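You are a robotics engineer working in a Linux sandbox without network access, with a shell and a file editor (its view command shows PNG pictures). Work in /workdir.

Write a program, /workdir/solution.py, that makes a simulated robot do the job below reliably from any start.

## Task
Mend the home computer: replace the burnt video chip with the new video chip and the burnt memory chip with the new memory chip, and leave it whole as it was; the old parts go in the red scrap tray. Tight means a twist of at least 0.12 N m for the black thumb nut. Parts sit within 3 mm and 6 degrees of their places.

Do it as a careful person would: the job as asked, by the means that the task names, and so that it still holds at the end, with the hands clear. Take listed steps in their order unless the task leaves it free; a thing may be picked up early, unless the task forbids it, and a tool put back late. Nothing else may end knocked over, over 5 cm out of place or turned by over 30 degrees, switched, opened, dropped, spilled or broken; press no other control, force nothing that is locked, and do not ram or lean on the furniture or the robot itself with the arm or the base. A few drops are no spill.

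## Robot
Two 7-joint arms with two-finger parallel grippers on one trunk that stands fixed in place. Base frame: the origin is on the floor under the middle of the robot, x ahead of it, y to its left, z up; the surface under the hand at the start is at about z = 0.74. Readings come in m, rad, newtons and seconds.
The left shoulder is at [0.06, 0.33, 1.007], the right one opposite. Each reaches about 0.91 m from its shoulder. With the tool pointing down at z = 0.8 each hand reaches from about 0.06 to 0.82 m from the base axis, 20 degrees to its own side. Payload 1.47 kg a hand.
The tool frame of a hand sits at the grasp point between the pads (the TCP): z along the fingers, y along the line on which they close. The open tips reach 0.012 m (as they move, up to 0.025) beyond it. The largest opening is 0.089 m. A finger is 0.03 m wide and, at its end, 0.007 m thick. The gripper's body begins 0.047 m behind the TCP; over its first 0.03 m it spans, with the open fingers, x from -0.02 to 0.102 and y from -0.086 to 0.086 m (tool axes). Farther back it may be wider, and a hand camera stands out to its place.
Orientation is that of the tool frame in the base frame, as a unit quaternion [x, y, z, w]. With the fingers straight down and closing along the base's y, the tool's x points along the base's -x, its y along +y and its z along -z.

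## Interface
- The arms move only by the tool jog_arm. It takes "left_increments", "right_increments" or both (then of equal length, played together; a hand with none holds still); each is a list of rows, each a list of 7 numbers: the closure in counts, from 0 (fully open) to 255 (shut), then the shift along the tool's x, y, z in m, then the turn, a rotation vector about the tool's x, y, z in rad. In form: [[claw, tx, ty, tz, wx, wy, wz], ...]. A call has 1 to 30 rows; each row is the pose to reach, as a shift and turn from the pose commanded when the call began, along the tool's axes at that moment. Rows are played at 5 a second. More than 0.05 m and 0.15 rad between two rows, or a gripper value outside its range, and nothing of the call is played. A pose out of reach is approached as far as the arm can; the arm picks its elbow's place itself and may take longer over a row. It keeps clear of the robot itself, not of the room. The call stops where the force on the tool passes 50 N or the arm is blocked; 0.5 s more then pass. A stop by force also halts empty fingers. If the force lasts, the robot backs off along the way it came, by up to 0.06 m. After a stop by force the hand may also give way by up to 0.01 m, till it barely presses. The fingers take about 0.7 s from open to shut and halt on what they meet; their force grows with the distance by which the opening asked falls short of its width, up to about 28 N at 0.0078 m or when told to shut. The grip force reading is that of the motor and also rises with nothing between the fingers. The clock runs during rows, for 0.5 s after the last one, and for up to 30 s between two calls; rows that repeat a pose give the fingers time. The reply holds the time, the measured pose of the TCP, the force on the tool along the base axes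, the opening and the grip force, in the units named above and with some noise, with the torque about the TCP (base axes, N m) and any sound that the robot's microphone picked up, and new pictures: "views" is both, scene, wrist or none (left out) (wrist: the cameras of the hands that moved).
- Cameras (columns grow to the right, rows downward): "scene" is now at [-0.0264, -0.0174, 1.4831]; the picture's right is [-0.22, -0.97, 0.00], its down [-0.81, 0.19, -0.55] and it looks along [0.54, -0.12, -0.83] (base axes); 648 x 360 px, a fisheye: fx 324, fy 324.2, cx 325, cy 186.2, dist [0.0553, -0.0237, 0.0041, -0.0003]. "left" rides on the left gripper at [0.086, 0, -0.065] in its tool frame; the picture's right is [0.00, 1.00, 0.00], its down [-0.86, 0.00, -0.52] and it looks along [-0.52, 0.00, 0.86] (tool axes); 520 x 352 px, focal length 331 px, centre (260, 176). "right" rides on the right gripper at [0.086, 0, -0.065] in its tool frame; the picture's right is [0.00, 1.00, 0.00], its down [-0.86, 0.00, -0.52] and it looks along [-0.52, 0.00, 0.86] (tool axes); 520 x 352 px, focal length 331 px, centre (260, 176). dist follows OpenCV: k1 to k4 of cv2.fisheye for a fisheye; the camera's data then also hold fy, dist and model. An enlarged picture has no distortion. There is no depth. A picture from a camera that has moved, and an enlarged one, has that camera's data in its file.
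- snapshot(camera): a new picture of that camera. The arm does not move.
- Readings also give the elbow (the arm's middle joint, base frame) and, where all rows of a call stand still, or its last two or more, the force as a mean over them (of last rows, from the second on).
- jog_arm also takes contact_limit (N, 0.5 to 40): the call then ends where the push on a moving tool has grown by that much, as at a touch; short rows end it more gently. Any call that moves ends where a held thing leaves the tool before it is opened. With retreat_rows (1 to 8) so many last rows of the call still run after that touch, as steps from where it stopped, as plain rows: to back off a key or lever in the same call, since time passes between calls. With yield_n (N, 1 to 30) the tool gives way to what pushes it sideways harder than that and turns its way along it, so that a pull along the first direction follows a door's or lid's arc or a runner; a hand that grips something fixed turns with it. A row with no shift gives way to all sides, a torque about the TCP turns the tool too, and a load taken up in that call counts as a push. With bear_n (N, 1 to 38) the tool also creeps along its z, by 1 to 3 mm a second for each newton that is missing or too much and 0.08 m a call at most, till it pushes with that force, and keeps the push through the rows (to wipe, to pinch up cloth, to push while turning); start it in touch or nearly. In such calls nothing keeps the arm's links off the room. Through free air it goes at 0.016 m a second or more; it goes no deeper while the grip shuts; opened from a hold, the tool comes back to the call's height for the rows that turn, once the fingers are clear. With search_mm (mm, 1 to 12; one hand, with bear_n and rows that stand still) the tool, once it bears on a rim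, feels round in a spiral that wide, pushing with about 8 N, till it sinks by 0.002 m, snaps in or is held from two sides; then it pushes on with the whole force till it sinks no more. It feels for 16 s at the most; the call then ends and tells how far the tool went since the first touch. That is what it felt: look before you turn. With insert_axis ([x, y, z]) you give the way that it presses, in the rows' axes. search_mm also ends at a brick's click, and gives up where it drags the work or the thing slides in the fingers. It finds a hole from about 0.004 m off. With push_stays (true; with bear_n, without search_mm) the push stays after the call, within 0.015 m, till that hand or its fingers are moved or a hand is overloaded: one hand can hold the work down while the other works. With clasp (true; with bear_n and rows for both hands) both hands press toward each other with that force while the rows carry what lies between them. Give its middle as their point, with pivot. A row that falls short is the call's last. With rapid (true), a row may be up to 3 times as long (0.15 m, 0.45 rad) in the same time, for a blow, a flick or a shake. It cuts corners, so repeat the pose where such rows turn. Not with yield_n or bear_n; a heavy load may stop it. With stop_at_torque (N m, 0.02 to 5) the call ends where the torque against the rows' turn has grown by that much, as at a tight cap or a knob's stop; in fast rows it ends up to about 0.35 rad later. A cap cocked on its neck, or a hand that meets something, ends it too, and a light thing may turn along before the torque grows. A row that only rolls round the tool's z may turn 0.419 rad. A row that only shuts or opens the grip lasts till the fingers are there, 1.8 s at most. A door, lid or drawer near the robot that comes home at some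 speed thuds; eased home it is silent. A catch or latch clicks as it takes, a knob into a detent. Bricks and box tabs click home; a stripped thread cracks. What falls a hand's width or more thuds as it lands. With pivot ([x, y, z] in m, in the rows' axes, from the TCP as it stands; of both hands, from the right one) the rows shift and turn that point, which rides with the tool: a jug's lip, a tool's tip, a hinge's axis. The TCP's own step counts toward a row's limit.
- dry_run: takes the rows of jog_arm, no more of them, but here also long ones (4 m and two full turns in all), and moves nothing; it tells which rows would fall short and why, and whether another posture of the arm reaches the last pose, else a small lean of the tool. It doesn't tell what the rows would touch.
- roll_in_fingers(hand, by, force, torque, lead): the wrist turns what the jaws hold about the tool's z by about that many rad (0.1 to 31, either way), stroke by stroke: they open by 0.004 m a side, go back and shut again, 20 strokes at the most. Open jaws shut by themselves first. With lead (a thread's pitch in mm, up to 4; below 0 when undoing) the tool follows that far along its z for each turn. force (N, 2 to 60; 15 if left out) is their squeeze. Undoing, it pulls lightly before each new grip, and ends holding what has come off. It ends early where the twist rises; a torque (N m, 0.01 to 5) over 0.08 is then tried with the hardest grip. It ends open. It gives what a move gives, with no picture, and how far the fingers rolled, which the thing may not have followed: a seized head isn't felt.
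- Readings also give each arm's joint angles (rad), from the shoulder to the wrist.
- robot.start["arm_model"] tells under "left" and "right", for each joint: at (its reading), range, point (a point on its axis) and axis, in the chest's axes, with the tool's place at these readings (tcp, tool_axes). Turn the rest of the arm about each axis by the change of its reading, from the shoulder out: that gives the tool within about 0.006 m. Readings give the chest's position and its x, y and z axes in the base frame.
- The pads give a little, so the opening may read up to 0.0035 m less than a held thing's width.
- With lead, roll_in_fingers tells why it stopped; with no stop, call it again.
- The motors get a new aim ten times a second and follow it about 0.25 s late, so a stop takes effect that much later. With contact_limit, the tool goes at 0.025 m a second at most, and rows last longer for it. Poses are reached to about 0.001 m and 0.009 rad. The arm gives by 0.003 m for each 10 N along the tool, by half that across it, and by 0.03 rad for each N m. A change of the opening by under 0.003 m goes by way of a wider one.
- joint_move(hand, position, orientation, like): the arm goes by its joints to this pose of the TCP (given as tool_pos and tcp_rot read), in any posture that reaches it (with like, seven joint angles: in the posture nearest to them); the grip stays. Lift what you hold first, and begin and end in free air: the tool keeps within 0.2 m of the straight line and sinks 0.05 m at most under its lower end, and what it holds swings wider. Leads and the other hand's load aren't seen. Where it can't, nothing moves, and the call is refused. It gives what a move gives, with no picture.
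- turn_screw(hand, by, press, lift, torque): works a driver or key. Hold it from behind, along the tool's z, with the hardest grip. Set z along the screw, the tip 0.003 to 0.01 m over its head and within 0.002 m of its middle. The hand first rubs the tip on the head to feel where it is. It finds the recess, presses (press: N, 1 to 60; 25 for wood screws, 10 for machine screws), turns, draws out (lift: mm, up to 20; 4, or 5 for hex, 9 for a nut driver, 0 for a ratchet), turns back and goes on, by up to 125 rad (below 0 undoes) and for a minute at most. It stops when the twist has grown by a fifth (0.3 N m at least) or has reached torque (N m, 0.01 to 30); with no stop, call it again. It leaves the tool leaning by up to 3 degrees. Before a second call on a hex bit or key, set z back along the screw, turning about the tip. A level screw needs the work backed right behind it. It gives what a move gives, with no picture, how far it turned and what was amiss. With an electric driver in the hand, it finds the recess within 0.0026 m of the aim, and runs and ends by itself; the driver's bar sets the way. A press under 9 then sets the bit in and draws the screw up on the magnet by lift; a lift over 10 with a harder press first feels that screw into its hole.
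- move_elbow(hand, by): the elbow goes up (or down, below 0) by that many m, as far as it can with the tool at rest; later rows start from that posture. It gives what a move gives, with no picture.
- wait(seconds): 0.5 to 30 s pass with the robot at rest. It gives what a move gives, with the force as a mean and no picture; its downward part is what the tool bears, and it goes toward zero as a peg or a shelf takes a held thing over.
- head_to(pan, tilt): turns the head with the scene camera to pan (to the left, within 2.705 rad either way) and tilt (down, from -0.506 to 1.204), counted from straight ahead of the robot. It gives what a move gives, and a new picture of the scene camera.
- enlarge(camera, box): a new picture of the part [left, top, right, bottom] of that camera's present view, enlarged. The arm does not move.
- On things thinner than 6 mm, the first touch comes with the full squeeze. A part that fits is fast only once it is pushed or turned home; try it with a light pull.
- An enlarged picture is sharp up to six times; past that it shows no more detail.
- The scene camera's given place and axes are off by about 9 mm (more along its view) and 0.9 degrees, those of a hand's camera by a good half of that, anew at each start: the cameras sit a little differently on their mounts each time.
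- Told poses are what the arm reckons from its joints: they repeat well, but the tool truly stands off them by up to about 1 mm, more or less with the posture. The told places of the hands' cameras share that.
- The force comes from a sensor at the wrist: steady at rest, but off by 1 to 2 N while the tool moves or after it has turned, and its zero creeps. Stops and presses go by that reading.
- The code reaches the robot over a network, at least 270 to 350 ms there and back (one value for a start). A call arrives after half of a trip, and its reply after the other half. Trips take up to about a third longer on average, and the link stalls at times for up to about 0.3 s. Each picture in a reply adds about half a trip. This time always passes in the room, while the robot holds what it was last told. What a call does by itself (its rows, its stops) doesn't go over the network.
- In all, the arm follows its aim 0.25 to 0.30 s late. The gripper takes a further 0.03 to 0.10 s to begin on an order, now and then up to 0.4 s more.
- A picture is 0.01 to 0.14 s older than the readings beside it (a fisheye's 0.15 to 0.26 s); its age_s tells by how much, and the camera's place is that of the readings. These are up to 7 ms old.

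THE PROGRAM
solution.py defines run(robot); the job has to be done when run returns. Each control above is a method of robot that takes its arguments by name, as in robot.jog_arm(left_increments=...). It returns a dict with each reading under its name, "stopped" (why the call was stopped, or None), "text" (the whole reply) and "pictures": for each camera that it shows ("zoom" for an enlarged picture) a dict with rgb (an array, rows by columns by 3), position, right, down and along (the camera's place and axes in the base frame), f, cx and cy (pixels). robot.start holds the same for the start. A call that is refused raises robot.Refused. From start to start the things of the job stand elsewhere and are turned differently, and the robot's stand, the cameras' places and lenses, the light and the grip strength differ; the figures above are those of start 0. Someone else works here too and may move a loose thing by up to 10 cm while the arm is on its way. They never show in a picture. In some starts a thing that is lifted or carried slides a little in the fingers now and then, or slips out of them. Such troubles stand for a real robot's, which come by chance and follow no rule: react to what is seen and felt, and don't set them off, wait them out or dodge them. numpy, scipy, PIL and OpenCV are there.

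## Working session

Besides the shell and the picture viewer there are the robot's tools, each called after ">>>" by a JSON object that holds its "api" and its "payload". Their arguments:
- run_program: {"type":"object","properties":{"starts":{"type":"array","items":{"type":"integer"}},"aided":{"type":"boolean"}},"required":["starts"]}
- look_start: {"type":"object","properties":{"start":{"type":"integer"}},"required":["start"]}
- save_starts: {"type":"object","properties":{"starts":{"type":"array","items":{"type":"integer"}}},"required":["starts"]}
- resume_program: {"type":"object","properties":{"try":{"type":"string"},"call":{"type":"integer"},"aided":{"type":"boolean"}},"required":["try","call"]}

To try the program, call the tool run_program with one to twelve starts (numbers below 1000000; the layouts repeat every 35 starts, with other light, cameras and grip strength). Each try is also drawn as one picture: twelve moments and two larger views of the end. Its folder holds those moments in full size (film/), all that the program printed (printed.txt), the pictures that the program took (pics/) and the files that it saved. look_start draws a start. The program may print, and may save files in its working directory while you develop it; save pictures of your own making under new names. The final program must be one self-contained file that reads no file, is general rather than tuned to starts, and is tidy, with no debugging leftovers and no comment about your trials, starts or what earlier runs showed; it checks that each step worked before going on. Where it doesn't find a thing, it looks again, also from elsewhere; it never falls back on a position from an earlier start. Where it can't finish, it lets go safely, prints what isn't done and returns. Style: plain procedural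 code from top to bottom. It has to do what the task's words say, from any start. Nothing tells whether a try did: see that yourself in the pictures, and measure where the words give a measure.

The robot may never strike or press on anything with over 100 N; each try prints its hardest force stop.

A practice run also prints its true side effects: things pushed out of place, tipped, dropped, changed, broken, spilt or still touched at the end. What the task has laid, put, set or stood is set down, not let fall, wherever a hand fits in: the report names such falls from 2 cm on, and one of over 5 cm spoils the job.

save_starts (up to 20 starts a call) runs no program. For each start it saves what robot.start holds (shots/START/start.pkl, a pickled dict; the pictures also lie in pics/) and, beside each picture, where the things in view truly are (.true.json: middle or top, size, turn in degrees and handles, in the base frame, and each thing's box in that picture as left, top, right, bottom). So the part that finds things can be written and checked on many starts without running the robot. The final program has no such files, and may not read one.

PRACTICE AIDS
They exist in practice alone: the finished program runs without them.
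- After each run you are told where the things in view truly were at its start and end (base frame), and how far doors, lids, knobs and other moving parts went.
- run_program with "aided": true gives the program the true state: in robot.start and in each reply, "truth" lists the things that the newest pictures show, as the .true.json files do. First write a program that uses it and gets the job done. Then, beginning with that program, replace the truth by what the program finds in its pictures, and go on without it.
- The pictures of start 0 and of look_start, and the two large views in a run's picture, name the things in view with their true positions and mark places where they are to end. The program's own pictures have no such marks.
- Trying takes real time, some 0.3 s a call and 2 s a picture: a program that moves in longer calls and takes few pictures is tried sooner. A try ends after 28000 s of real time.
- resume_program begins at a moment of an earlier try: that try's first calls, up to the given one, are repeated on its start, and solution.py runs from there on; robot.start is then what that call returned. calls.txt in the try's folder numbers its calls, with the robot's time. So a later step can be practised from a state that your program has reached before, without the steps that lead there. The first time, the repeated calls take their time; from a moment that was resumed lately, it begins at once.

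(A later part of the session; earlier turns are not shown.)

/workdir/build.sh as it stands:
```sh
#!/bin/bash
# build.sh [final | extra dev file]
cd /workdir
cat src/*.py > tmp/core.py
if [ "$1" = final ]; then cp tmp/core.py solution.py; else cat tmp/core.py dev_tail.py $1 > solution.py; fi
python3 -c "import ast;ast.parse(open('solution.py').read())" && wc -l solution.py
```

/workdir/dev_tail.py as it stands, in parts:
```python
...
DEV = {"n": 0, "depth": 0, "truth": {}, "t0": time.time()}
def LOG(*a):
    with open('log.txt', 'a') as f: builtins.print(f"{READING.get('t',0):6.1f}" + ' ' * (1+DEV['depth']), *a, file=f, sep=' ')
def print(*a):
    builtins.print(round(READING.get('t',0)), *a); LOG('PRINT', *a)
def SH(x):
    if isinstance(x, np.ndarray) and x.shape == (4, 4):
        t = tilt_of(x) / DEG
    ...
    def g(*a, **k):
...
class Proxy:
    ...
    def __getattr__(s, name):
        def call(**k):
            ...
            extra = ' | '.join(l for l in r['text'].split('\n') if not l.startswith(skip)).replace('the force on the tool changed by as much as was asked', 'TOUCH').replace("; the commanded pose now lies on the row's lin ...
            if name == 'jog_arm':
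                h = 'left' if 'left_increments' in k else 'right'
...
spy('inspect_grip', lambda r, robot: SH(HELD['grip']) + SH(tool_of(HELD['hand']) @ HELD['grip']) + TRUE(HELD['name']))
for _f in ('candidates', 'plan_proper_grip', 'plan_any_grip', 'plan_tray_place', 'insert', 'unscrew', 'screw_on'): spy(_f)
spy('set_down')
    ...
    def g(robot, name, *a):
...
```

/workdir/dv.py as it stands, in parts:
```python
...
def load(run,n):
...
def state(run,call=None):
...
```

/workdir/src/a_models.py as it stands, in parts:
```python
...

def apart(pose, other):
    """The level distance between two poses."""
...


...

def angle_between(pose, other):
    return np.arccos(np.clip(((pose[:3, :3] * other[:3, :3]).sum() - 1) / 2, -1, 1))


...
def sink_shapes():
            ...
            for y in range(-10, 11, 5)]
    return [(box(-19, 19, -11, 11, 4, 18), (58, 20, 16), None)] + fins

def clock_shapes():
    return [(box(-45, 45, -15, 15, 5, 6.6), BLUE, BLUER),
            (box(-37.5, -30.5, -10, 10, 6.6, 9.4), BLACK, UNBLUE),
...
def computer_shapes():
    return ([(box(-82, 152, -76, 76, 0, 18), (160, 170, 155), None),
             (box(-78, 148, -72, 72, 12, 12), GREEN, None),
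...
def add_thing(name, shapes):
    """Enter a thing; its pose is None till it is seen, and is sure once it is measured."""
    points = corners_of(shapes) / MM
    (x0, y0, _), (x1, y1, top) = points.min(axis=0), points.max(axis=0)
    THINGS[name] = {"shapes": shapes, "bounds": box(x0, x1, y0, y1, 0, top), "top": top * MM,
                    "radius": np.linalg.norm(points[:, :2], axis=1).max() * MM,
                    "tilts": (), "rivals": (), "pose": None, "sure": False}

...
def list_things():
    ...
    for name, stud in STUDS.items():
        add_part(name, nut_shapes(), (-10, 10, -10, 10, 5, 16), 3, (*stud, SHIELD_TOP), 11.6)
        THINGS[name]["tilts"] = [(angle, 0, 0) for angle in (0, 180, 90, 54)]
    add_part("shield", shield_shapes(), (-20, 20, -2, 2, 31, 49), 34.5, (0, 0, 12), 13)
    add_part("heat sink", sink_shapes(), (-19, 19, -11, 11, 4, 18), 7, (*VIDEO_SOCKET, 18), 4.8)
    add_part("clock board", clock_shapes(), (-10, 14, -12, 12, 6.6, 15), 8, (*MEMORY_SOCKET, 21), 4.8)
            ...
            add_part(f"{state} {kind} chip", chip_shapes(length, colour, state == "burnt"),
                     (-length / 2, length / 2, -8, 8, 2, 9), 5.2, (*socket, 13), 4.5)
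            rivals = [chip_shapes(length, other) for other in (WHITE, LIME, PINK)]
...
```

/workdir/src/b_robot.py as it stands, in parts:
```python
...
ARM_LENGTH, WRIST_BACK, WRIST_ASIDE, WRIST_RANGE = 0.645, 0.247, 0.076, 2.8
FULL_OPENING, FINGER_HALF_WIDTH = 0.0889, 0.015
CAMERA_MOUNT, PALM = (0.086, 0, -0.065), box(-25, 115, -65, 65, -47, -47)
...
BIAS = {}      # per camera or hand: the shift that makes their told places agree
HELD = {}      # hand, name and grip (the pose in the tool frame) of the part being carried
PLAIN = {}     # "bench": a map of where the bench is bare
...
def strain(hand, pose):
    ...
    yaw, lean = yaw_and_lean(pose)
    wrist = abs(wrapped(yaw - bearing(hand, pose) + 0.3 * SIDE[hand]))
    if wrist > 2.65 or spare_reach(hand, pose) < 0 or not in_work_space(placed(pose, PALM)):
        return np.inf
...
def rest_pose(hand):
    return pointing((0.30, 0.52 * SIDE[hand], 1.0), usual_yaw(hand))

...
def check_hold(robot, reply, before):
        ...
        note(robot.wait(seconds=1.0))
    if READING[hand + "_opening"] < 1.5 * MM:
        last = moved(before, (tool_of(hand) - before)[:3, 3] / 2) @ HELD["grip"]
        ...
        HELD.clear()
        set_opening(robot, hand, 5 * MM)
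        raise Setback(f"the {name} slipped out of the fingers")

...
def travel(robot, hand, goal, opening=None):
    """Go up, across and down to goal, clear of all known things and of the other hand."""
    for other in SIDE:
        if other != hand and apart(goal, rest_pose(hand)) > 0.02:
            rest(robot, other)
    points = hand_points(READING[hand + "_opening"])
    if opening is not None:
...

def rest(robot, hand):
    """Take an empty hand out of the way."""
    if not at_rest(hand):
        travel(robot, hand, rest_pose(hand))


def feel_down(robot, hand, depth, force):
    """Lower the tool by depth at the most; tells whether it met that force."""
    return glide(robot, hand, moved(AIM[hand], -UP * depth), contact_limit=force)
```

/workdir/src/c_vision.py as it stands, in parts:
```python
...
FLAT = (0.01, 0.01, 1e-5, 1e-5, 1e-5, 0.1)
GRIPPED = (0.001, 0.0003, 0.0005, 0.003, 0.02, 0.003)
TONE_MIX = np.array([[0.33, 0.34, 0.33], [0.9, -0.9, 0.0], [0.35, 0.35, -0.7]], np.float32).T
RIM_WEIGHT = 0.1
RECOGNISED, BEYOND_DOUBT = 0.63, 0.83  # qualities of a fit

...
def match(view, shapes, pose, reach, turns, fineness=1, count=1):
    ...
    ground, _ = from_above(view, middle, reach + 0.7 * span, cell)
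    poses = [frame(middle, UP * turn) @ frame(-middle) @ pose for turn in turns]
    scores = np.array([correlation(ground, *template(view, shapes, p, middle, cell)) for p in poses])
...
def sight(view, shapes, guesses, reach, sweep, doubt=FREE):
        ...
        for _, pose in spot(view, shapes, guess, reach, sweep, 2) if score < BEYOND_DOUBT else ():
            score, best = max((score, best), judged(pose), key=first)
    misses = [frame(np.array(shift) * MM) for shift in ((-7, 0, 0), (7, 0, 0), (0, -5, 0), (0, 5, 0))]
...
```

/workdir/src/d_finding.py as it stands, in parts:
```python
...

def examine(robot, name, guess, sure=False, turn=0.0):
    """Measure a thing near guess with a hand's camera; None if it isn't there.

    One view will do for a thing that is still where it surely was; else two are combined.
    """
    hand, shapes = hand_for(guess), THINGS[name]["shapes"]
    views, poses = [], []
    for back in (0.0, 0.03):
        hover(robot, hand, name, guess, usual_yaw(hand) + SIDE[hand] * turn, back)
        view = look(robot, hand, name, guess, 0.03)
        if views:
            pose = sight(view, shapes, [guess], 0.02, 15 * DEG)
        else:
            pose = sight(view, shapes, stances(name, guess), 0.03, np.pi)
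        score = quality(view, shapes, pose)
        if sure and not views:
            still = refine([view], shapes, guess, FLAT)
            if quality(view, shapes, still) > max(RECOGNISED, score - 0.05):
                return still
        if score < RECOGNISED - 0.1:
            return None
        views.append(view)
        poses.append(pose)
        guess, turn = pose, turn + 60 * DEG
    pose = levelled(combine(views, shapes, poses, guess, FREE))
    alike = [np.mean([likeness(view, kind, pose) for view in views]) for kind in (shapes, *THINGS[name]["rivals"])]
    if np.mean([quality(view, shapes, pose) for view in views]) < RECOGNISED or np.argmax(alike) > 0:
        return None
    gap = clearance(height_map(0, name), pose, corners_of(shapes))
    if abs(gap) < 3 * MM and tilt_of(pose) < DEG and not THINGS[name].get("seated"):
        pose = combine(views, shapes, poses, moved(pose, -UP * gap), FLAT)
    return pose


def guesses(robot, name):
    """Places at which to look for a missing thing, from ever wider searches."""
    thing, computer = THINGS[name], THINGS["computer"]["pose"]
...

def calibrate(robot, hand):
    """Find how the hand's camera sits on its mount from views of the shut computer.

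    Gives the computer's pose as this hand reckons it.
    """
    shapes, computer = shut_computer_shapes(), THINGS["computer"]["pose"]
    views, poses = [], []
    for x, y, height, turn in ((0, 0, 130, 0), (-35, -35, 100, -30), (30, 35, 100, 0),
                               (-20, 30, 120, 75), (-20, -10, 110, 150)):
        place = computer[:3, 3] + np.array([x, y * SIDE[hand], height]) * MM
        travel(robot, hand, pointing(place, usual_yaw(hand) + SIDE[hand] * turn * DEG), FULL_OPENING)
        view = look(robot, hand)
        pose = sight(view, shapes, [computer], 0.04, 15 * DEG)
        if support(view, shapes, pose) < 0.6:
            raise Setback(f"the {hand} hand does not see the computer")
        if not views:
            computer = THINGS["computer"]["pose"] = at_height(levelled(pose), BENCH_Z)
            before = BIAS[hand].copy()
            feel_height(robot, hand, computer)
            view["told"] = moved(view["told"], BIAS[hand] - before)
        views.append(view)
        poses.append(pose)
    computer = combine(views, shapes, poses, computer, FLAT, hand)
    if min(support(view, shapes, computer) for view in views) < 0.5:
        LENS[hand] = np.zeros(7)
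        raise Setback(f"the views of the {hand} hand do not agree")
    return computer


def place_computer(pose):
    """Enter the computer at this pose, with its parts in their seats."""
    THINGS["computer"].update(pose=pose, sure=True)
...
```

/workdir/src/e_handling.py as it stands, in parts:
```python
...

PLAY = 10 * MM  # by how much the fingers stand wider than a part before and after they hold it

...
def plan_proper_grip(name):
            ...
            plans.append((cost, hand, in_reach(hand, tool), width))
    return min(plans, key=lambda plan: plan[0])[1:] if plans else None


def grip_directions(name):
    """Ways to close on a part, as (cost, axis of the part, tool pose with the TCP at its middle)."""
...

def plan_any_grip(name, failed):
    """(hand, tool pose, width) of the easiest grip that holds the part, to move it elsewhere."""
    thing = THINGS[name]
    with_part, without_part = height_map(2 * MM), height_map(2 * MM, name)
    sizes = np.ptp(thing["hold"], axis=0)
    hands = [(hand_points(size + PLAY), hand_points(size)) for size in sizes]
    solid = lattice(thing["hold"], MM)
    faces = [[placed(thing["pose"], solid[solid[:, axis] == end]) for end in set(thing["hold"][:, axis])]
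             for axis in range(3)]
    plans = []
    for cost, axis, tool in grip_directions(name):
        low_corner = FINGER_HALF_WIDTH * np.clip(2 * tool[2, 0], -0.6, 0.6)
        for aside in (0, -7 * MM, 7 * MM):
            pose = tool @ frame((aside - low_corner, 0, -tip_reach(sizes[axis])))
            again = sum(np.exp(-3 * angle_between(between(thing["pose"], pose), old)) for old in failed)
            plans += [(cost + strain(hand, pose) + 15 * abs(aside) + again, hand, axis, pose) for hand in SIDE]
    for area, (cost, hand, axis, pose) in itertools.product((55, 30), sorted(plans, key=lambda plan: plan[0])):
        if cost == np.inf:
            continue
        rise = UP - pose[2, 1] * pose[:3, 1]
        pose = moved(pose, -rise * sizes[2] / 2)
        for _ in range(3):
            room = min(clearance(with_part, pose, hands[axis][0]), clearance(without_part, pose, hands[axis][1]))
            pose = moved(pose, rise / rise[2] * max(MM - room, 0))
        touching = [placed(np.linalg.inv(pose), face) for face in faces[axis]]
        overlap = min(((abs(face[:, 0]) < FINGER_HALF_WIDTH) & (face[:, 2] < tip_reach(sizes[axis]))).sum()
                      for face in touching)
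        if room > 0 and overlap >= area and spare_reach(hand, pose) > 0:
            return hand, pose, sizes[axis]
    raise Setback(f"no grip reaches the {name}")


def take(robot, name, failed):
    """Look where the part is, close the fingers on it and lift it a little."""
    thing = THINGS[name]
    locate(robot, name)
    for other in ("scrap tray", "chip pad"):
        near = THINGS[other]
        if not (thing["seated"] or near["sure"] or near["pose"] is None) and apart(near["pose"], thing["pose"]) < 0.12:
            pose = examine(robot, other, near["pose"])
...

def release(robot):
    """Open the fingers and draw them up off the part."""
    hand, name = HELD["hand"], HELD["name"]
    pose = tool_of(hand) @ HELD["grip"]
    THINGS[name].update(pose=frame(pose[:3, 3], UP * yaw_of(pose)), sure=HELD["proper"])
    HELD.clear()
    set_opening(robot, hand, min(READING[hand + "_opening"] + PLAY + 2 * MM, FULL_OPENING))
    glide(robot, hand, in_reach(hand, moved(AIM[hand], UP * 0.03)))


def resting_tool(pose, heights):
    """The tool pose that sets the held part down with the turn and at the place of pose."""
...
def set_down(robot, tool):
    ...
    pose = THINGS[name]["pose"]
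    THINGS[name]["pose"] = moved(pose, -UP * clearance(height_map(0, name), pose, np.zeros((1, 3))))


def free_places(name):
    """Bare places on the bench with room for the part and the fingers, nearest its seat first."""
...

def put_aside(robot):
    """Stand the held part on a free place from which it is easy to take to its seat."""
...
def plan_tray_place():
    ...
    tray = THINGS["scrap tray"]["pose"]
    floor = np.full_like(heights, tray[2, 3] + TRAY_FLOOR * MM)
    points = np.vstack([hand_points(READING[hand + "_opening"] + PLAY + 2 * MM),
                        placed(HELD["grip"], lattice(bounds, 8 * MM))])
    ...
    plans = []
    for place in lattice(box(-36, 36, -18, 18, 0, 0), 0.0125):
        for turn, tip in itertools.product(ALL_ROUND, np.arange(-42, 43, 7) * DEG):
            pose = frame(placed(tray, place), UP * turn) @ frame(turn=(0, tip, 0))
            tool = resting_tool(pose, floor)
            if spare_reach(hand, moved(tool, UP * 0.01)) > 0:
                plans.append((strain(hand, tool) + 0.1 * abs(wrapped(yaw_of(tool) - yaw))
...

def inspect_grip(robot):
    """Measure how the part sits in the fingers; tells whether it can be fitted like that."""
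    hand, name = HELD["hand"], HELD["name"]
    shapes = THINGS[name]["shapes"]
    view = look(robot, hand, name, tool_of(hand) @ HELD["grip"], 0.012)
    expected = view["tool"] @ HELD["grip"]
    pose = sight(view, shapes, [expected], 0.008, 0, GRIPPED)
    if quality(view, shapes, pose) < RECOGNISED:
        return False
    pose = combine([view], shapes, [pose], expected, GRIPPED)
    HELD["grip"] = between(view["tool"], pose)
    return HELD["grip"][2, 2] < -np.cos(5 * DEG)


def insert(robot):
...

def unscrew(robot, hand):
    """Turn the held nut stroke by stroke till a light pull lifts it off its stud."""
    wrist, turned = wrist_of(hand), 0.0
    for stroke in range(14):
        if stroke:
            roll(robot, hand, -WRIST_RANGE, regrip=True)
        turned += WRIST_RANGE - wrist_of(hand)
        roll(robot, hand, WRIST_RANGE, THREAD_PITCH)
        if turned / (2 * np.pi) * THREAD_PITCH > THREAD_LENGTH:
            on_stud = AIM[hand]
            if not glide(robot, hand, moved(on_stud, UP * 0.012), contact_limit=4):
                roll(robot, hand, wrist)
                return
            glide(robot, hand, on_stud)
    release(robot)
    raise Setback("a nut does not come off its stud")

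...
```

```bash
cd /workdir && python3 - <<'E'
exec(open('ed.py').read())
# models
rep("(box(-82, 152, -76, 76, 0, 18), (160, 170, 155), None)","(box(-88, 158, -82, 82, 0, 18), (160, 170, 155), None)")
rep("    return [(box(-19, 19, -11, 11, 4, 18), (58, 20, 16), None)] + fins",
    "    return [(box(-15, 15, -9, 9, 0, 4), None, None), (box(-19, 19, -11, 11, 4, 18), (58, 20, 16), None)] + fins")
rep("    return [(box(-45, 45, -15, 15, 5, 6.6), BLUE, BLUER),",
    "    return [(box(-38, 38, -10, 10, 0, 5), None, None),\n            (box(-45, 45, -15, 15, 5, 6.6), BLUE, BLUER),")
rep("(-10, 10, -10, 10, 5, 16), 3,","(-10, 10, -10, 10, 0, 16), 3,")
rep("(-19, 19, -11, 11, 4, 18), 7,","(-19, 19, -11, 11, 0, 18), 7,")
rep("(-length / 2, length / 2, -8, 8, 2, 9)","(-length / 2, length / 2, -8, 8, 0, 9)")
rep('''"tilts": (), "rivals": (), "pose": None, "sure": False}''','''"tilts": (), "rivals": (), "enough": 0.63, "pose": None, "sure": False}''')
rep('''    """Enter a thing; its pose is None till it is seen, and is sure once it is measured."""''',
'''    """Enter a thing; its pose is None till it is seen, and is sure once it is measured.

    tilts are the ways in which it may lie, rivals the things that it may be mistaken
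    for, and enough is the quality of a fit at which it counts as recognised.
    """''')
rep('''        THINGS[name]["tilts"] = [(angle, 0, 0) for angle in (0, 180, 90, 54)]''',
    '''        THINGS[name].update(tilts=[(angle, 0, 0) for angle in (0, 180, 90, 56)], enough=0.52)''')
rep("RECOGNISED, BEYOND_DOUBT = 0.63, 0.83  # qualities of a fit","BEYOND_DOUBT = 0.83  # the quality of a fit that ends a search")
rep("GRIPPED = (0.001, 0.0003, 0.0005, 0.003, 0.02, 0.003)","GRIPPED = (0.0005, 0.0003, 0.003, 0.003, 0.03, 0.003)\nSLID_DOWN = (1e-5, 0.0003, 0.003, 0.003, 0.003, 0.003)")
rep('''def angle_between(''','''def leaned(place, yaw, roll, lean):
    """A tool pose rolled toward one finger, then leaned about the line on which they close."""
    return pointing(place, yaw) @ frame(turn=(roll, 0, 0)) @ frame(turn=(0, lean, 0))


def swung(pose, pivot, angle):
    """The pose turned about the upright line through pivot."""
    return frame(pivot, UP * angle) @ frame(-pivot) @ pose


def angle_between(''')
rep("[frame(middle, UP * turn) @ frame(-middle) @ pose for turn in turns]","[swung(pose, middle, turn) for turn in turns]")
fn('sight','''
def sight(view, shapes, guesses, reach, sweep):
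    """The thing's pose in one view, within reach of a guess and turned by sweep at the most.

    The guesses are tried for as long as nothing fits well. Slots and fins repeat and
    two ends may look alike, so those near misses of the best fit are tried too.
    """
    def judged(pose):
        pose = refine([view], shapes, pose, FREE)
        return quality(view, shapes, pose), pose

    score, best = judged(guesses[0])
    for guess in guesses:
        for _, pose in spot(view, shapes, guess, reach, sweep, 2) if score < BEYOND_DOUBT else ():
            score, best = max((score, best), judged(pose), key=first)
    misses = [frame(np.array(shift) * MM) for shift in ((-7, 0, 0), (7, 0, 0), (0, -5, 0), (0, 5, 0))]
    misses.append(frame(turn=UP * np.pi))
    while True:
        rival, pose = max((judged(best @ miss) for miss in misses[:4 + (sweep > 30 * DEG)]), key=first)
        if rival < score + 0.02:
            return best
        score, best = rival, pose
''')
fn('examine','''
def examine(robot, name, guess, sure=False, turn=0.0):
    """Measure a thing near guess with a hand's camera; None if it isn't there.

    One view will do for a thing that is still where it surely was; else two are combined.
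    """
    hand, shapes, enough = hand_for(guess), THINGS[name]["shapes"], THINGS[name]["enough"]
    views, poses = [], []
    for back in (0.0, 0.03):
        hover(robot, hand, name, guess, usual_yaw(hand) + SIDE[hand] * turn, back)
        view = look(robot, hand, name, guess, 0.03)
        if views:
            pose = sight(view, shapes, [guess], 0.02, 15 * DEG)
        else:
            quarters = [swung(stance, middle_of(shapes, stance), quarter * np.pi / 2)
                        for stance in stances(name, guess) for quarter in range(4)]
            pose = sight(view, shapes, quarters, 0.03, 45 * DEG)
        score = quality(view, shapes, pose)
        if sure and not views:
            still = refine([view], shapes, guess, FLAT)
            if quality(view, shapes, still) > max(enough, score - 0.05):
                return still
        if score < enough - 0.1:
            return None
        views.append(view)
        poses.append(pose)
        guess, turn = pose, turn + 60 * DEG
    pose = levelled(combine(views, shapes, poses, guess, FREE))
    alike = [np.mean([likeness(view, kind, pose) for view in views]) for kind in (shapes, *THINGS[name]["rivals"])]
    if np.mean([quality(view, shapes, pose) for view in views]) < enough or np.argmax(alike) > 0:
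        return None
    gap = clearance(height_map(0, name), pose, corners_of(shapes))
    if abs(gap) < 3 * MM and tilt_of(pose) < DEG and not THINGS[name].get("seated"):
        pose = combine(views, shapes, poses, moved(pose, -UP * gap), FLAT)
    return pose
''')
fn('calibrate','''
def calibrate(robot, hand):
    """Find how the hand's camera sits on its mount from views of the shut computer.

    Gives the computer's pose as this hand reckons it.
    """
    shapes, computer = shut_computer_shapes(), THINGS["computer"]["pose"]
    views, poses = [], []
    for x, y, height, turn in ((0, 0, 130, 0), (-35, -35, 100, -30), (30, 35, 100, 0), (-20, 30, 120, 75),
                               (-20, -10, 110, 150), (-30, 10, 140, 120), (0, -20, 140, 40), (-10, 20, 150, -15)):
        place = computer[:3, 3] + np.array([x, y * SIDE[hand], height]) * MM
        travel(robot, hand, pointing(place, usual_yaw(hand) + SIDE[hand] * turn * DEG), FULL_OPENING)
        view = look(robot, hand)
        by_slots = sight(view, shifted(shield_shapes(), 0, 0, 12), [computer], 0.05, 15 * DEG)
        pose = sight(view, shapes, [by_slots, computer], 0.05, 15 * DEG)
        if support(view, shapes, pose) < 0.75:
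            continue
        if not views:
            computer = THINGS["computer"]["pose"] = at_height(levelled(pose), BENCH_Z)
            before = BIAS[hand].copy()
            feel_height(robot, hand, computer)
            view["told"] = moved(view["told"], BIAS[hand] - before)
        views.append(view)
        poses.append(pose)
        if len(views) >= 5:
            agreed = combine(views, shapes, poses, computer, FLAT, hand)
            if sum(support(view, shapes, agreed) > 0.7 for view in views) >= 5:
                return agreed
            LENS[hand] = np.zeros(7)
    raise Setback(f"the {hand} hand does not see the computer well")
''')
# robot
rep("bearing(hand, pose) + 0.3 * SIDE[hand]))","bearing(hand, pose) - 0.15 * SIDE[hand]))")
rep('''    if wrist > 2.65 or spare_reach(hand, pose) < 0 or not in_work_space(placed(pose, PALM)):''',
'''    inward = -pose[:2, 2] @ (np.cos(bearing(hand, pose)), np.sin(bearing(hand, pose)))
    if wrist > 2.7 or inward > 0.55 or spare_reach(hand, pose) < 0 or not in_work_space(placed(pose, PALM)):''')
rep("(0.30, 0.52 * SIDE[hand], 1.0)","(0.56, 0.58 * SIDE[hand], 0.97)")
rep('''FULL_OPENING, FINGER_HALF_WIDTH''','''REST_POSTURE = (0.1, 0.5, -0.6, 1.6, 0.3, 1.1, -2.2)  # elbow up and a little out
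FULL_OPENING, FINGER_HALF_WIDTH''')
fn('rest','''
def rest(robot, hand):
    """Take a hand out of the way, and its arm back into the posture that it works best in."""
    goal = rest_pose(hand)
    if not at_rest(hand):
        travel(robot, hand, goal)
    if abs(np.subtract(READING[hand + "_joint angles"], REST_POSTURE)).max() > 1.0:
        note(robot.joint_move(hand=hand, position=list(goal[:3, 3] - BIAS[hand]), like=list(REST_POSTURE),
                              orientation=list(Rotation.from_matrix(goal[:3, :3]).as_quat())))
        AIM[hand] = tool_of(hand)
''')
rep('''    if READING[hand + "_opening"] < 1.5 * MM:''','''    if READING[hand + "_opening"] < 0.35 * HELD["width"]:''')
rep('''        set_opening(robot, hand, 5 * MM)
''','''        set_opening(robot, hand, READING[hand + "_opening"] + 5 * MM)
''')
rep("# hand, name and grip (the pose in the tool frame) of the part being carried","# hand, name, width and grip (the pose in the tool frame) of the part being carried")
# handling
fn('grip_directions','''
def righting(grip):
    """The tool's roll and lean at which a part held with this grip is as upright as it can be."""
    x, y, z = grip[:3, 2]
    return np.clip(-np.arcsin(np.clip(y, -1, 1)), -0.5, 0.5), np.clip(np.arctan2(x, -z), LEANS[0], LEANS[-1])


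def grip_directions(name):
    """Ways to close on a part, as (cost, axis of the part, tool pose with the TCP at its middle).

    A way costs more where it is askew to the part, or can't set it upright again.
    """
    thing = THINGS[name]
    middle = placed(thing["pose"], thing["hold"].mean(axis=0))
    for axis, sign, twist in itertools.product(range(3), (1, -1), np.array([0, -10, 10, -30, 30]) * DEG):
        across = sign * thing["pose"][:3, axis]
        slope = np.arcsin(np.clip(across[2], -1, 1))
        if abs(slope) > 45 * DEG:
            continue
        for roll, lean in itertools.product(np.array([0, -8, 8, -16, 16, -28, 28]) * DEG, LEANS):
            tool = leaned(middle, np.arctan2(across[1], across[0]) + np.pi / 2 + twist, roll - slope, lean)
            grip = between(tool, thing["pose"])
            tilt = tilt_of(leaned(middle, 0, *righting(grip)) @ grip) * ("burnt" not in name)
            yield 2 * abs(twist) + 2 * abs(roll) + 0.1 * (axis != 1) + 4 * tilt, axis, tool
''')
fn('plan_any_grip','''
def plan_any_grip(name, failed):
    """(hand, tool pose, width) of the easiest grip that holds the part, to move it elsewhere."""
    thing = THINGS[name]
    with_part, without_part = height_map(2 * MM), height_map(2 * MM, name)
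    sizes, solid = np.ptp(thing["hold"], axis=0), lattice(thing["hold"], MM)
    height = np.ptp(placed(thing["pose"], solid)[:, 2])
    hands = [(hand_points(size + PLAY), hand_points(size)) for size in sizes]
    pads = [lattice(box(-15, 15, 0, 0, -20, 0), 2 * MM) + UP * tip_reach(size) for size in sizes]
    faces = [[placed(thing["pose"], solid[solid[:, axis] == end]) for end in set(thing["hold"][:, axis])]
             for axis in range(3)]
    plans = []
    for cost, axis, tool in grip_directions(name):
        lows = pads[axis] @ tool[2, :3]
        tool = tool @ frame(-pads[axis][lows < lows.min() + sizes.min()].mean(axis=0))
        cost += sum(np.exp(-3 * angle_between(between(thing["pose"], tool), old)) for old in failed)
        for hand in SIDE:
            effort, sideways = cost + strain(hand, tool), np.cross(UP, tool[:3, 1])
            plans += [(effort + 25 * abs(aside), hand, axis, moved(tool, sideways * aside))
                      for aside in np.array([0, -6, 6, -12, 12, -18, 18]) * MM if effort < np.inf]
    best = (np.inf, None)
    for cost, hand, axis, tool in sorted(plans, key=first):
        if cost > best[0]:
            break
        rise = UP - tool[2, 1] * tool[:3, 1]
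        tool = moved(tool, -rise * height / 2)
        for _ in range(3):
            room = min(clearance(with_part, tool, hands[axis][0]), clearance(without_part, tool, hands[axis][1]))
            tool = moved(tool, rise / rise[2] * max(MM - room, 0))
        touching = [placed(np.linalg.inv(tool), face) for face in faces[axis]]
        area = min(((abs(face[:, 0]) < FINGER_HALF_WIDTH) & (face[:, 2] < tip_reach(sizes[axis]))).sum()
                   for face in touching) * MM ** 2
        firmness = area / np.delete(sizes, axis).min() ** 2
        if room > 0 and firmness > 0.35 and spare_reach(hand, tool) > 0:
            best = min(best, (cost + 3 * max(0.8 - firmness, 0), (hand, tool, sizes[axis])), key=first)
    if best[1] is None:
        raise Setback(f"no grip reaches the {name}")
    return best[1]
''')
rep('''PLAY = 10 * MM ''','''LEANS = np.arange(-30, 61, 6) * DEG  # away from the camera, whose housing is in the way
PLAY = 10 * MM ''')
rep("key=lambda plan: plan[0]","key=first",0)
E
cat > tmp/b4.py <<'E'
# grip planning over all layouts from the truth
exec(open('dv.py').read()); import json
from scipy.optimize import minimize
def layout(i):
    d={}
    for k in (i,i+35):
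      for f in glob.glob(f'shots/{k}/pics/*.true.json'):
        for t in json.load(open(f))['things']: d[t['name']]=t
    return d
if __name__=='__main__':
    for i in (0,2,3,21):
        d=layout(i); print(i,[(k,d[k]) for k in d if 'new' in k or 'pad' in k or 'foam' in k][:3])
    print(layout(0).keys())
E
python3 tmp/b4.py | cut -c1-900; grep -h "examine chip pad" runs/013*/log.txt | cut -c1-140 | head
```

```text
0 [('new video chip', {'name': 'new video chip', 'centre': [0.53, -0.008, 0.745], 'size': [0.051, 0.016, 0.009], 'yaw': -166.0, 'tilt': 0, 'foot_top_z': [0.74, 0.749], 'box': [81, 147, 117, 191]}), ('new memory chip', {'name': 'new memory chip', 'centre': [0.854, 0.099, 0.75], 'size': [0.036, 0.016, 0.009], 'yaw': -134.0, 'tilt': 19, 'foot_top_z': [0.74, 0.761], 'box': [202, 338, 225, 350]})]
2 [('new video chip', {'name': 'new video chip', 'centre': [0.834, 0.099, 0.748], 'size': [0.051, 0.016, 0.009], 'yaw': -119.0, 'tilt': 24, 'foot_top_z': [0.74, 0.757], 'box': [195, 290, 224, 307]}), ('new memory chip', {'name': 'new memory chip', 'centre': [0.753, 0.054, 0.745], 'size': [0.036, 0.016, 0.009], 'yaw': -127.0, 'tilt': 0, 'foot_top_z': [0.74, 0.749], 'box': [169, 257, 191, 274]})]
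3 [('new video chip', {'name': 'new video chip', 'centre': [0.696, 0.074, 0.748], 'size': [0.051, 0.016, 0.009], 'yaw': 123.0, 'tilt': 32, 'foot_top_z': [0.74, 0.756], 'box': [185, 254, 221, 279]}), ('new memory chip', {'name': 'new memory chip', 'centre': [0.385, -0.014, 0.745], 'size': [0.036, 0.016, 0.009], 'yaw': 155.0, 'tilt': 0, 'foot_top_z': [0.74, 0.749], 'box': [65, 0, 93, 41]}), ('chip pad', {'name': 'chip pad', 'centre': [0.75, 0.069, 0.744], 'size': [0.072, 0.076, 0.008], 'yaw': -81.0, 'tilt': 0, 'foot_top_z': [0.74, 0.748], 'box': [172, 269, 232, 311]})]
21 [('new video chip', {'name': 'new video chip', 'centre': [0.831, 0.094, 0.753], 'size': [0.051, 0.016, 0.009], 'yaw': 130.0, 'tilt': 0, 'foot_top_z': [0.748, 0.757], 'box': [190, 298, 217, 316]}), ('new memory chip', {'name': 'new memory chip', 'centre': [0.773, -0.052, 0.745], 'size': [0.036, 0.016, 0.009], 'yaw': 94.0, 'tilt': 0, 'foot_top_z': [0.74, 0.749]})]
dict_keys(['tin shield', 'new video chip', 'new memory chip', 'sound chip', 'system chip', 'black thumb nut', 'scrap', 'control panel', 'panel rest'])
 482.0  examine chip pad (858.5 171.8 740.0 y-100.0 t0.0) -> (847.7 170.1 742.7 y81.5 t7.0) T[[848 170 744] y-99.0 t0 z[0.74, 0.748]] 
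 508.3  examine chip pad (838.5 106.5 740.0 y-87.5 t0.0) -> (839.7 104.3 740.0 y-90.3 t0.0) T[[840 105 744] y-90.0 t0 z[0.74, 0.748]] 
 483.6  examine chip pad (788.6 -43.2 740.0 y-90.0 t0.0) -> (789.7 -43.0 740.0 y-89.9 t0.0) T[[790 -45 744] y-90.0 t0 z[0.74, 0.748]] 
 500.2  examine chip pad (820.3 44.9 740.0 y-90.0 t0.0) -> (824.1 42.4 740.0 y-90.8 t0.0) T[[825  42 744] y-91.0 t0 z[0.74, 0.748]] 
 585.3  examine chip pad (791.1 158.8 740.0 y-90.0 t0.0) -> (790.0 155.1 740.0 y-90.0 t0.0) T[[790 155 744] y-90.0 t0 z[0.74, 0.748]] 
 531.9  examine chip pad (821.6 48.9 740.0 y-120.0 t0.0) -> (818.8 56.6 740.0 y106.9 t0.0) T[[818  57 744] y-73.0 t0 z[0.74, 0.748]] 
 494.0  examine chip pad (801.1 115.6 740.0 y-90.0 t0.0) -> (790.4 105.8 740.0 y90.1 t0.0) T[[790 105 744] y-90.0 t0 z[0.74, 0.748]] 
```

```bash
cd /workdir && cat > tmp/b4.py <<'E'
# grip planning over all layouts from the truth
exec(open('dv.py').read()); import json
def layout(i):
    d={}
    for k in (i,i+35):
      for f in glob.glob(f'shots/{k}/pics/*.true.json'):
        for t in json.load(open(f))['things']: d[t['name']]=t
    for f in glob.glob(f'runs/*_start{i}/v002.pkl'):
        for t in pickle.load(open(f,'rb')).get('truth') or []: d[t['name']]=t
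    return d
def setup(i):
    state('013_start15',44); d=layout(i); HELD.clear()
    def fl(t): return frame((*t['centre'][:2],t['foot_top_z'][0]),UP*t['yaw']*DEG)
    c=at_height(fl(d['tin shield']),0.74); place_computer(c)
    for k in (*STUDS,'shield'): THINGS[k]['pose']=None
    THINGS['scrap tray']['pose']=fl(d['scrap']) if 'scrap' in d else moved(c,(0.175,-0.103,0))
    pad=THINGS['chip pad']['pose']=fl(d['chip pad']) if 'chip pad' in d else moved(c,(0.175,0.037,0))
    for k in ('new video chip','new memory chip'):
        if k not in d: THINGS[k]['pose']=None; continue
        t=d[k]; p=fl(t)
        if t['tilt']>2:
            best=[]
            for a in np.arange(0,360,3)*DEG:
                q=frame(turn=np.array([np.cos(a),np.sin(a),0])*t['tilt']*DEG); q=frame(turn=UP*(t['yaw']*DEG-yaw_of(q)))@q
                q=frame(t['centre'])@q@frame(-UP*0.0045); z=placed(q,THINGS[k]['bounds'])[:,2]
                pen=clearance(height_map(0,k),q,lattice(THINGS[k]['bounds'],0.002))
                best.append((abs(np.ptp(z)-np.ptp(t['foot_top_z']))-0.5*pen,moved(q,UP*(t['foot_top_z'][0]-z.min()))))
            p=min(best,key=first)[1]
        THINGS[k].update(pose=p,sure=True)
    for h in SIDE: AIM[h]=rest_pose(h)
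    return d
if __name__=='__main__':
  for i in eval(sys.argv[1]):
    d=setup(i); out=[]
    for k in ('new video chip','new memory chip'):
        p=THINGS[k]['pose']
        if p is None: out.append('?'); continue
        if plan_proper_grip(k): out.append('proper'); continue
        t=time.time()
        try:
            h,tool,w=plan_any_grip(k,[]); g=between(tool,p); r,l=righting(g)
            out.append('t%.0f %s w%.0f lean%.0f roll%.0f %s %.1fs'%(tilt_of(p)/DEG,h[0],w*1000,l/DEG,r/DEG,np.round(g[:3,3]*1000),time.time()-t))
        except Setback: out.append('FAIL %s'%np.round(sh(p)))
    print(i,'' if 'chip pad' in d else 'nopad',' | '.join(out))
E
python3 tmp/b4.py "range(0,35,2)" > tmp/o1 & python3 tmp/b4.py "range(1,35,2)" > tmp/o2; wait; sort -n tmp/o1 tmp/o2 | sed -E 's/ +/ /g'
```

```text
Traceback (most recent call last):
  File "/workdir/tmp/b4.py", line 34, in <module>
    d=setup(i); out=[]
  File "/workdir/tmp/b4.py", line 16, in setup
    THINGS['scrap tray']['pose']=fl(d['scrap']) if 'scrap' in d else moved(c,(0.175,-0.103,0))
                                 ~~^^^^^^^^^^^^
  File "/workdir/tmp/b4.py", line 13, in fl
    def fl(t): return frame((*t['centre'][:2],t['foot_top_z'][0]),UP*t['yaw']*DEG)
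                              ~^^^^^^^^^^
KeyError: 'centre'
Traceback (most recent call last):
  File "/workdir/tmp/b4.py", line 34, in <module>
    d=setup(i); out=[]
  File "/workdir/tmp/b4.py", line 16, in setup
    THINGS['scrap tray']['pose']=fl(d['scrap']) if 'scrap' in d else moved(c,(0.175,-0.103,0))
                                 ~~^^^^^^^^^^^^
  File "/workdir/tmp/b4.py", line 13, in fl
    def fl(t): return frame((*t['centre'][:2],t['foot_top_z'][0]),UP*t['yaw']*DEG)
                              ~^^^^^^^^^^
KeyError: 'centre'
```

```bash
cd /workdir && sed -i "s/fl(d\['scrap'\]) if 'scrap' in d else/fl(d['red scrap tray']) if 'red scrap tray' in d else/" tmp/b4.py; python3 tmp/b4.py "range(0,35,2)" > tmp/o1 & python3 /workdir/tmp/b4.py "range(1,35,2)" > /workdir/tmp/o2; wait; sort -n /workdir/tmp/o1 /workdir/tmp/o2 | sed -E 's/ +/ /g'
```

```text
0 nopad proper | t19 l w16 lean60 roll2 [-11. 0. 36.] 0.8s
1 nopad proper | proper
2 nopad t24 l w51 lean48 roll-0 [-13. -0. 27.] 0.6s | FAIL [ 753. 54. 740. -127. 0.]
3 t32 l w51 lean-26 roll-0 [ 1. 0. 27.] 0.8s | proper
4 nopad proper | proper
5 nopad proper | proper
6 nopad t0 r w51 lean24 roll-0 [-10. 0. 26.] 0.6s | t27 r w36 lean-20 roll15 [ 1. 1. 24.] 0.9s
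7 nopad t0 l w16 lean12 roll-0 [-4. 0. 28.] 0.6s | proper
8 nopad proper | t32 l w36 lean32 roll-0 [-2. -0. 29.] 0.7s
9 nopad t32 r w51 lean4 roll-0 [-14. -0. 29.] 2.2s | proper
10 nopad t22 l w51 lean60 roll-4 [-19. -0. 12.] 2.2s | proper
11 nopad t24 l w51 lean-10 roll7 [-1. 1. 22.] 0.6s | proper
12 nopad t0 r w51 lean12 roll-0 [-10. -0. 25.] 0.6s | proper
13 nopad proper | t22 l w16 lean57 roll-0 [-22. -0. 15.] 0.5s
14 nopad proper | proper
15 nopad t0 l w16 lean42 roll-0 [-15. 0. 26.] 0.5s | proper
16 nopad proper | proper
17 nopad proper | proper
18 nopad t0 l w51 lean12 roll-0 [-10. 0. 26.] 0.9s | t0 l w36 lean6 roll-0 [-8. 0. 26.] 0.8s
19 nopad t0 r w51 lean48 roll-0 [-16. 0. 23.] 0.5s | proper
20 nopad t0 l w16 lean36 roll-0 [-19. 0. 23.] 0.6s | proper
21 nopad t0 l w16 lean30 roll-0 [-12. 0. 28.] 0.6s | t0 r w36 lean12 roll-0 [-4. -0. 28.] 0.6s
22 nopad proper | t0 l w16 lean12 roll-0 [-4. 0. 28.] 0.6s
23 t0 l w16 lean6 roll-0 [-2. 0. 27.] 0.6s | t0 r w16 lean12 roll-0 [-4. 0. 31.] 0.8s
24 nopad proper | proper
25 proper | proper
26 proper | proper
27 proper | proper
28 nopad t0 l w16 lean12 roll-0 [-4. 0. 28.] 0.6s | t0 l w36 lean6 roll-0 [-2. 0. 27.] 0.6s
29 proper | proper
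30 proper | proper
31 nopad t0 l w51 lean48 roll-0 [-16. 0. 23.] 0.6s | proper
32 nopad proper | proper
33 nopad proper | t0 l w16 lean48 roll-0 [-16. -0. 25.] 0.5s
34 nopad t0 l w51 lean30 roll-0 [-12. -0. 25.] 0.6s | proper
```

```bash
cd /workdir && python3 - <<'E'
exec(open('ed.py').read())
fn('take','''
def locate_with_neighbours(robot, name):
    """Measure where a loose part is, and the tray and the pad if they may be in the way."""
    locate(robot, name)
    for other in ("scrap tray", "chip pad"):
        near = THINGS[other]
        if not near["sure"] and near["pose"] is not None and apart(near["pose"], THINGS[name]["pose"]) < 0.12:
            pose = examine(robot, other, near["pose"])
            near.update(pose=near["pose"] if pose is None else pose, sure=True)
            locate(robot, name)


def take(robot, name, failed):
    """Close the fingers on a part and lift it a little; failed holds the grips tried in vain."""
    thing = THINGS[name]
    if failed or not thing["seated"]:
        locate_with_neighbours(robot, name)
        thing["seated"] &= bool(apart(thing["pose"], seat_of(name)) < 3 * MM)
    if thing["seated"]:
        thing["pose"] = seat_of(name)
    proper = plan_proper_grip(name) if thing["seated"] or len(failed) % 3 < 2 else None
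    hand, tool, width = proper or plan_any_grip(name, failed)
    if proper and name in STUDS:
        thing["pose"] = frame(thing["pose"][:3, 3], UP * yaw_and_lean(tool)[0])
    failed.append(between(thing["pose"], tool))
    travel(robot, hand, moved(tool, UP * 0.02), width + PLAY)
    if not glide(robot, hand, tool, contact_limit=5):
        settle(robot, hand, tool)
    elif tool_of(hand)[2, 3] < tool[2, 3] + 2 * MM:
        glide(robot, hand, moved(tool_of(hand), UP * 0.5 * MM))
    else:
        raise Setback(f"the fingers met something on their way to the {name}")
    grip = between(tool_of(hand), thing["pose"])
    set_opening(robot, hand, 0.0)
    if abs(READING[hand + "_opening"] - width) > (min(4 * MM, 0.6 * width) if proper else 0.6 * width):
        set_opening(robot, hand, width + PLAY)
        raise Setback(f"the fingers missed the {name}")
    HELD.update(hand=hand, name=name, grip=grip, width=width, proper=bool(proper))
    if thing["seated"] and name in STUDS:
        unscrew(robot, hand)
    if glide(robot, hand, in_reach(hand, at_height(AIM[hand], tool[2, 3] + 0.016)), contact_limit=20):
        release(robot)
        thing["seated"] = True
        raise Setback(f"the {name} does not come free")
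    thing["seated"] = False
    failed.clear()
''')
fn('release','''
def release(robot):
    """Open the fingers and draw them up off the part."""
    hand, name = HELD["hand"], HELD["name"]
    THINGS[name].update(pose=levelled(tool_of(hand) @ HELD["grip"], 50 * DEG), sure=HELD["proper"])
    HELD.clear()
    set_opening(robot, hand, min(READING[hand + "_opening"] + PLAY + 2 * MM, FULL_OPENING))
    glide(robot, hand, in_reach(hand, moved(AIM[hand], UP * 0.03)))
''')
fn('levelled','')
rep('''def apart(''','''def levelled(pose, limit=6 * DEG):
    """The pose set upright if it nearly is so."""
    return frame(pose[:3, 3], UP * yaw_of(pose)) if tilt_of(pose) < limit else pose


def apart(''')
fn('resting_tool','''
def resting_tool(tool, place):
    """The tool pose, turned like tool, at which the held part rests with its middle over place."""
    shapes, part = THINGS[HELD["name"]]["shapes"], tool @ HELD["grip"]
    return moved(tool, place - (*middle_of(shapes, part)[:2], placed(part, corners_of(shapes))[:, 2].min()))
''')
rep("moved(pose, -UP * clearance(height_map(0, name), pose, np.zeros((1, 3))))\n\n\ndef free","moved(pose, -UP * clearance(height_map(0, name), pose, corners_of(THINGS[name][\"shapes\"])))\n\n\ndef free")
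fn('put_aside','''
def plan_free_place():
    """The tool pose that stands the held part where it is easy to take to its seat."""
    hand, name = HELD["hand"], HELD["name"]
    seat, heights = seat_of(name), height_map(6 * MM)
    fitter = max(SIDE, key=lambda side: spare_reach(side, pointing(seat[:3, 3], 0)))
    points = hand_points(READING[hand + "_opening"] + PLAY)
    best = (np.inf, None)
    for place in free_places(name):
        distance = 5 * apart(frame(place), seat)
        if distance < best[0] and all(0.05 < spare_reach(side, pointing(place, 0)) < 0.33 for side in (hand, fitter)):
            for yaw in ALL_ROUND[::2]:
                tool = resting_tool(leaned(place, yaw, *righting(HELD["grip"])), place)
                tool = moved(tool, UP * max(BENCH_Z - placed(tool, points)[:, 2].min(), 0))
                askew = abs(wrapped(yaw_of(tool @ HELD["grip"]) - yaw_of(seat))) * (name not in STUDS)
                cost = distance + strain(hand, tool) - (np.pi - tilt_of(tool)) + 0.3 * askew
                if cost < best[0] and clearance(heights, tool, points) > -MM:
                    best = (cost, tool)
    if best[1] is None:
        raise Setback(f"there is no free place for the {name}")
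    return best[1]


def put_aside(robot):
    set_down(robot, plan_free_place())
''')
rep('''    floor = np.full_like(heights, tray[2, 3] + TRAY_FLOOR * MM)
''','')
rep('''    for place in lattice(box(-36, 36, -18, 18, 0, 0), 0.0125):''','''    for place in lattice(box(-36, 36, -18, 18, TRAY_FLOOR, TRAY_FLOOR), 0.0125):''')
rep('''            pose = frame(placed(tray, place), UP * turn) @ frame(turn=(0, tip, 0))
            tool = resting_tool(pose, floor)
''','''            chip = frame(turn=UP * turn) @ frame(turn=(0, tip, 0))
            tool = resting_tool(chip @ np.linalg.inv(HELD["grip"]), placed(tray, place))
''')
fn('inspect_grip','''
def inspect_grip(robot):
    """Measure how the part sits in the fingers; tells whether it can be fitted like that."""
    hand, name = HELD["hand"], HELD["name"]
    shapes, doubt = THINGS[name]["shapes"], SLID_DOWN if name in STUDS else GRIPPED
    view = look(robot, hand, name, tool_of(hand) @ HELD["grip"], 0.012)
    poses = [refine([view], shapes, moved(view["tool"] @ HELD["grip"], -UP * slide * MM), doubt)
             for slide in (0, -2, 2, 4, 6, 8)]
    scores = [quality(view, shapes, pose) - 0.01 * count for count, pose in enumerate(poses)]
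    if max(scores) < THINGS[name]["enough"]:
        return False
    HELD["grip"] = between(view["tool"], poses[np.argmax(scores)])
    return HELD["grip"][2, 2] < -np.cos(5 * DEG)
''')
fn('unscrew','''
def unscrew(robot, hand):
    """Turn the held nut stroke by stroke till a light pull lifts it."""
    turned = 0.0
    for stroke in range(14):
        if stroke:
            roll(robot, hand, -WRIST_RANGE, regrip=True)
        turned += WRIST_RANGE - wrist_of(hand)
        roll(robot, hand, WRIST_RANGE, THREAD_PITCH * (stroke < 8))
        if turned / (2 * np.pi) * THREAD_PITCH > THREAD_LENGTH:
            on_stud = AIM[hand]
            glide(robot, hand, moved(on_stud, UP * 5 * MM), contact_limit=5)
            if tool_of(hand)[2, 3] > on_stud[2, 3] + 3 * MM:
                return
            glide(robot, hand, on_stud)
''')
rep('''    take(robot, name, failed)
    if not HELD["proper"]:
        put_aside(robot)
        take(robot, name, failed)
''','''    take(robot, name, failed)
    for _ in range(3):
        if not HELD["proper"]:
            put_aside(robot)
            take(robot, name, failed)
''')
rep('''    for other in SIDE:
        if other != hand and apart(goal, rest_pose(hand)) > 0.02:
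            rest(robot, other)
''','''    for side in SIDE if apart(goal, rest_pose(hand)) > 0.02 else ():
        if side != hand or (not HELD and abs(READING[hand + "_joint angles"][0] - REST_POSTURE[0]) > 2.0):
            rest(robot, side)
''')
rep('''def print(*a):
    builtins.print(round(READING.get('t',0)), *a); LOG('PRINT', *a)''','''def print(*a):
    key = str(a[:2] if a[0] == 'Setback:' else a[0])
    if key not in DEV: builtins.print(round(READING.get('t',0)), *a)
    DEV[key] = 1; LOG('PRINT', *a)''')
rep("'plan_tray_place', 'insert'","'plan_tray_place', 'plan_free_place', 'insert'")
rep("            if name == 'jog_arm':","            if name == 'joint_move': LOG('joint_move', k['hand'], READING[k['hand'] + '_joint angles'], r[k['hand'] + '_joint angles'])\n            if name == 'jog_arm':")
E
grep -n "Mz" runs/013_start15/moves.txt | tail -12 | sed -E 's/ j [-0-9. ]+ / /' | cut -c1-220
```

```text
504:631 1236.8 l 13 255 {'stop_at_torque': 0.18} (617.1 5.8 810.3 y179.9 t-0.2) F [2.8, -0.5, -0.3] Mz 0.01 op 0.0188 27.8 
505:632 1241.5 l 15 255  (616.8 5.6 810.0 y115.7 t-0.5) F [1.0, -0.3, 0.3] Mz 0.02 op 0.0196 27.5 
506:633 1245.0 l 13 255 {'stop_at_torque': 0.18} (617.1 6.0 809.0 y179.5 t-0.4) F [3.3, -0.4, -0.1] Mz 0.03 op 0.0196 28.0 
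507:634 1249.7 l 15 255  (616.9 5.6 809.4 y115.4 t-0.5) F [2.3, -0.9, -0.3] Mz -0.02 op 0.0192 28.0 
508:635 1251.2 l 13 255 {'stop_at_torque': 0.18} (616.7 4.8 809.6 y78.7 t-0.4) F [1.4, -1.6, 0.0] Mz -0.26 op 0.0188 27.5 stopped in row 4 (left hand): the torque grew by the amount asked; the commanded pose is now the m
509:636 1254.5 l 5 255  (616.7 6.0 809.9 y138.6 t-0.5) F [-1.2, -0.1, 0.5] Mz 0.04 op 0.02 27.5 
510:637 1255.8 l 14 255 {'stop_at_torque': 0.18} (616.6 6.1 809.3 y114.9 t-0.4) F [-0.4, -0.8, 0.3] Mz -0.3 op 0.0188 27.6 stopped in row 3 (left hand): the torque grew by the amount asked; the commanded pose is now the 
511:638 1257.1 l 1 167  (616.7 6.1 809.3 y114.9 t-0.4) F [0.0, 0.2, 0.1] Mz 0.0 op 0.0304 0.1 
512:639 1258.3 l 1 167  (616.3 6.0 837.6 y115.0 t-0.1) F [-0.2, 0.2, 0.0] Mz 0.0 op 0.0304 0.0 
513:640 1263.2 l 20 0  (616.4 6.5 851.0 y-48.8 t-0.2) F [-0.4, -0.1, 0.2] Mz 0.0 op 0.0888 0.0 
514:641 1265.0 l 5 0  (616.7 5.4 854.1 y-90.0 t-0.2) F [0.0, -0.1, 0.9] Mz 0.0 op 0.0888 0.1 
515:644 1270.9 l 14 0  (298.9 519.9 999.6 y-89.9 t-0.4) F [-0.3, -0.3, 0.4] Mz 0.0 op 0.0888 0.1 
```

```bash
cd /workdir && cat > x_tumble.py <<'E'

def _run(robot):
    global locate
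    wake_up(robot)
    attempt(robot, get_bearings)
    for name in (*STUDS, 'shield', 'heat sink', 'clock board', 'new video chip', 'new memory chip'):
        attempt(robot, take_off, name, [])
    def locate(robot, name):
        th = THINGS[name]; hand = hand_for(th['pose'])
        for turn, back in ((0, 0), (60, 0.03)):
            hover(robot, hand, name, th['pose'], usual_yaw(hand) + SIDE[hand] * turn * DEG, back)
            v = look(robot, hand, name, th['pose'], 0.03)
        ts = [t for t in READING['truth'] if ('thumb nut' if 'nut' in name else name) in t['name'] and 'centre' in t and 'goal' not in t['name']]
        t = min(ts, key=lambda t: np.linalg.norm(t['centre'] - th['pose'][:3, 3]))
        p = th['pose']; k = np.argmax(abs(p[2, :3])); a = p[:3, k] * np.sign(p[2, k]); w = np.cross(a, UP)
        p = moved(p, turn=w / (np.linalg.norm(w) + 1e-9) * np.arccos(min(a[2], 1)))
        th['pose'] = moved(p, t['centre'] - placed(p, th['bounds'].mean(axis=0)))
        LOG('TUMBLE', name, v['n'], SH(th['pose']), t)
        return th['pose']
    THINGS['chip pad']['sure'] = THINGS['scrap tray']['sure'] = True
    for name in ('new video chip', 'heat sink', 'near nut', 'clock board', 'new memory chip'):
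        try:
            locate(robot, name)
            THINGS[name]['pose'] = THINGS[name]['pose'] @ frame(UP * THINGS[name]['top'], (np.pi, 0, 0))
            if 'clock' in name: THINGS[name]['hold'] = box(-10, 14, -12, 12, 0, 8); THINGS[name]['shapes'] = [(p * [1, 1, -1] + UP * 0.015, c, t) for p, c, t in THINGS[name]['shapes']]
            for k in range(2):
                take(robot, name, []); put_aside(robot)
            locate(robot, name)
        except Setback as e:
            print('Setback:', e); let_go(robot)
E
./build.sh x_tumble.py
```

```text
1641 solution.py
```

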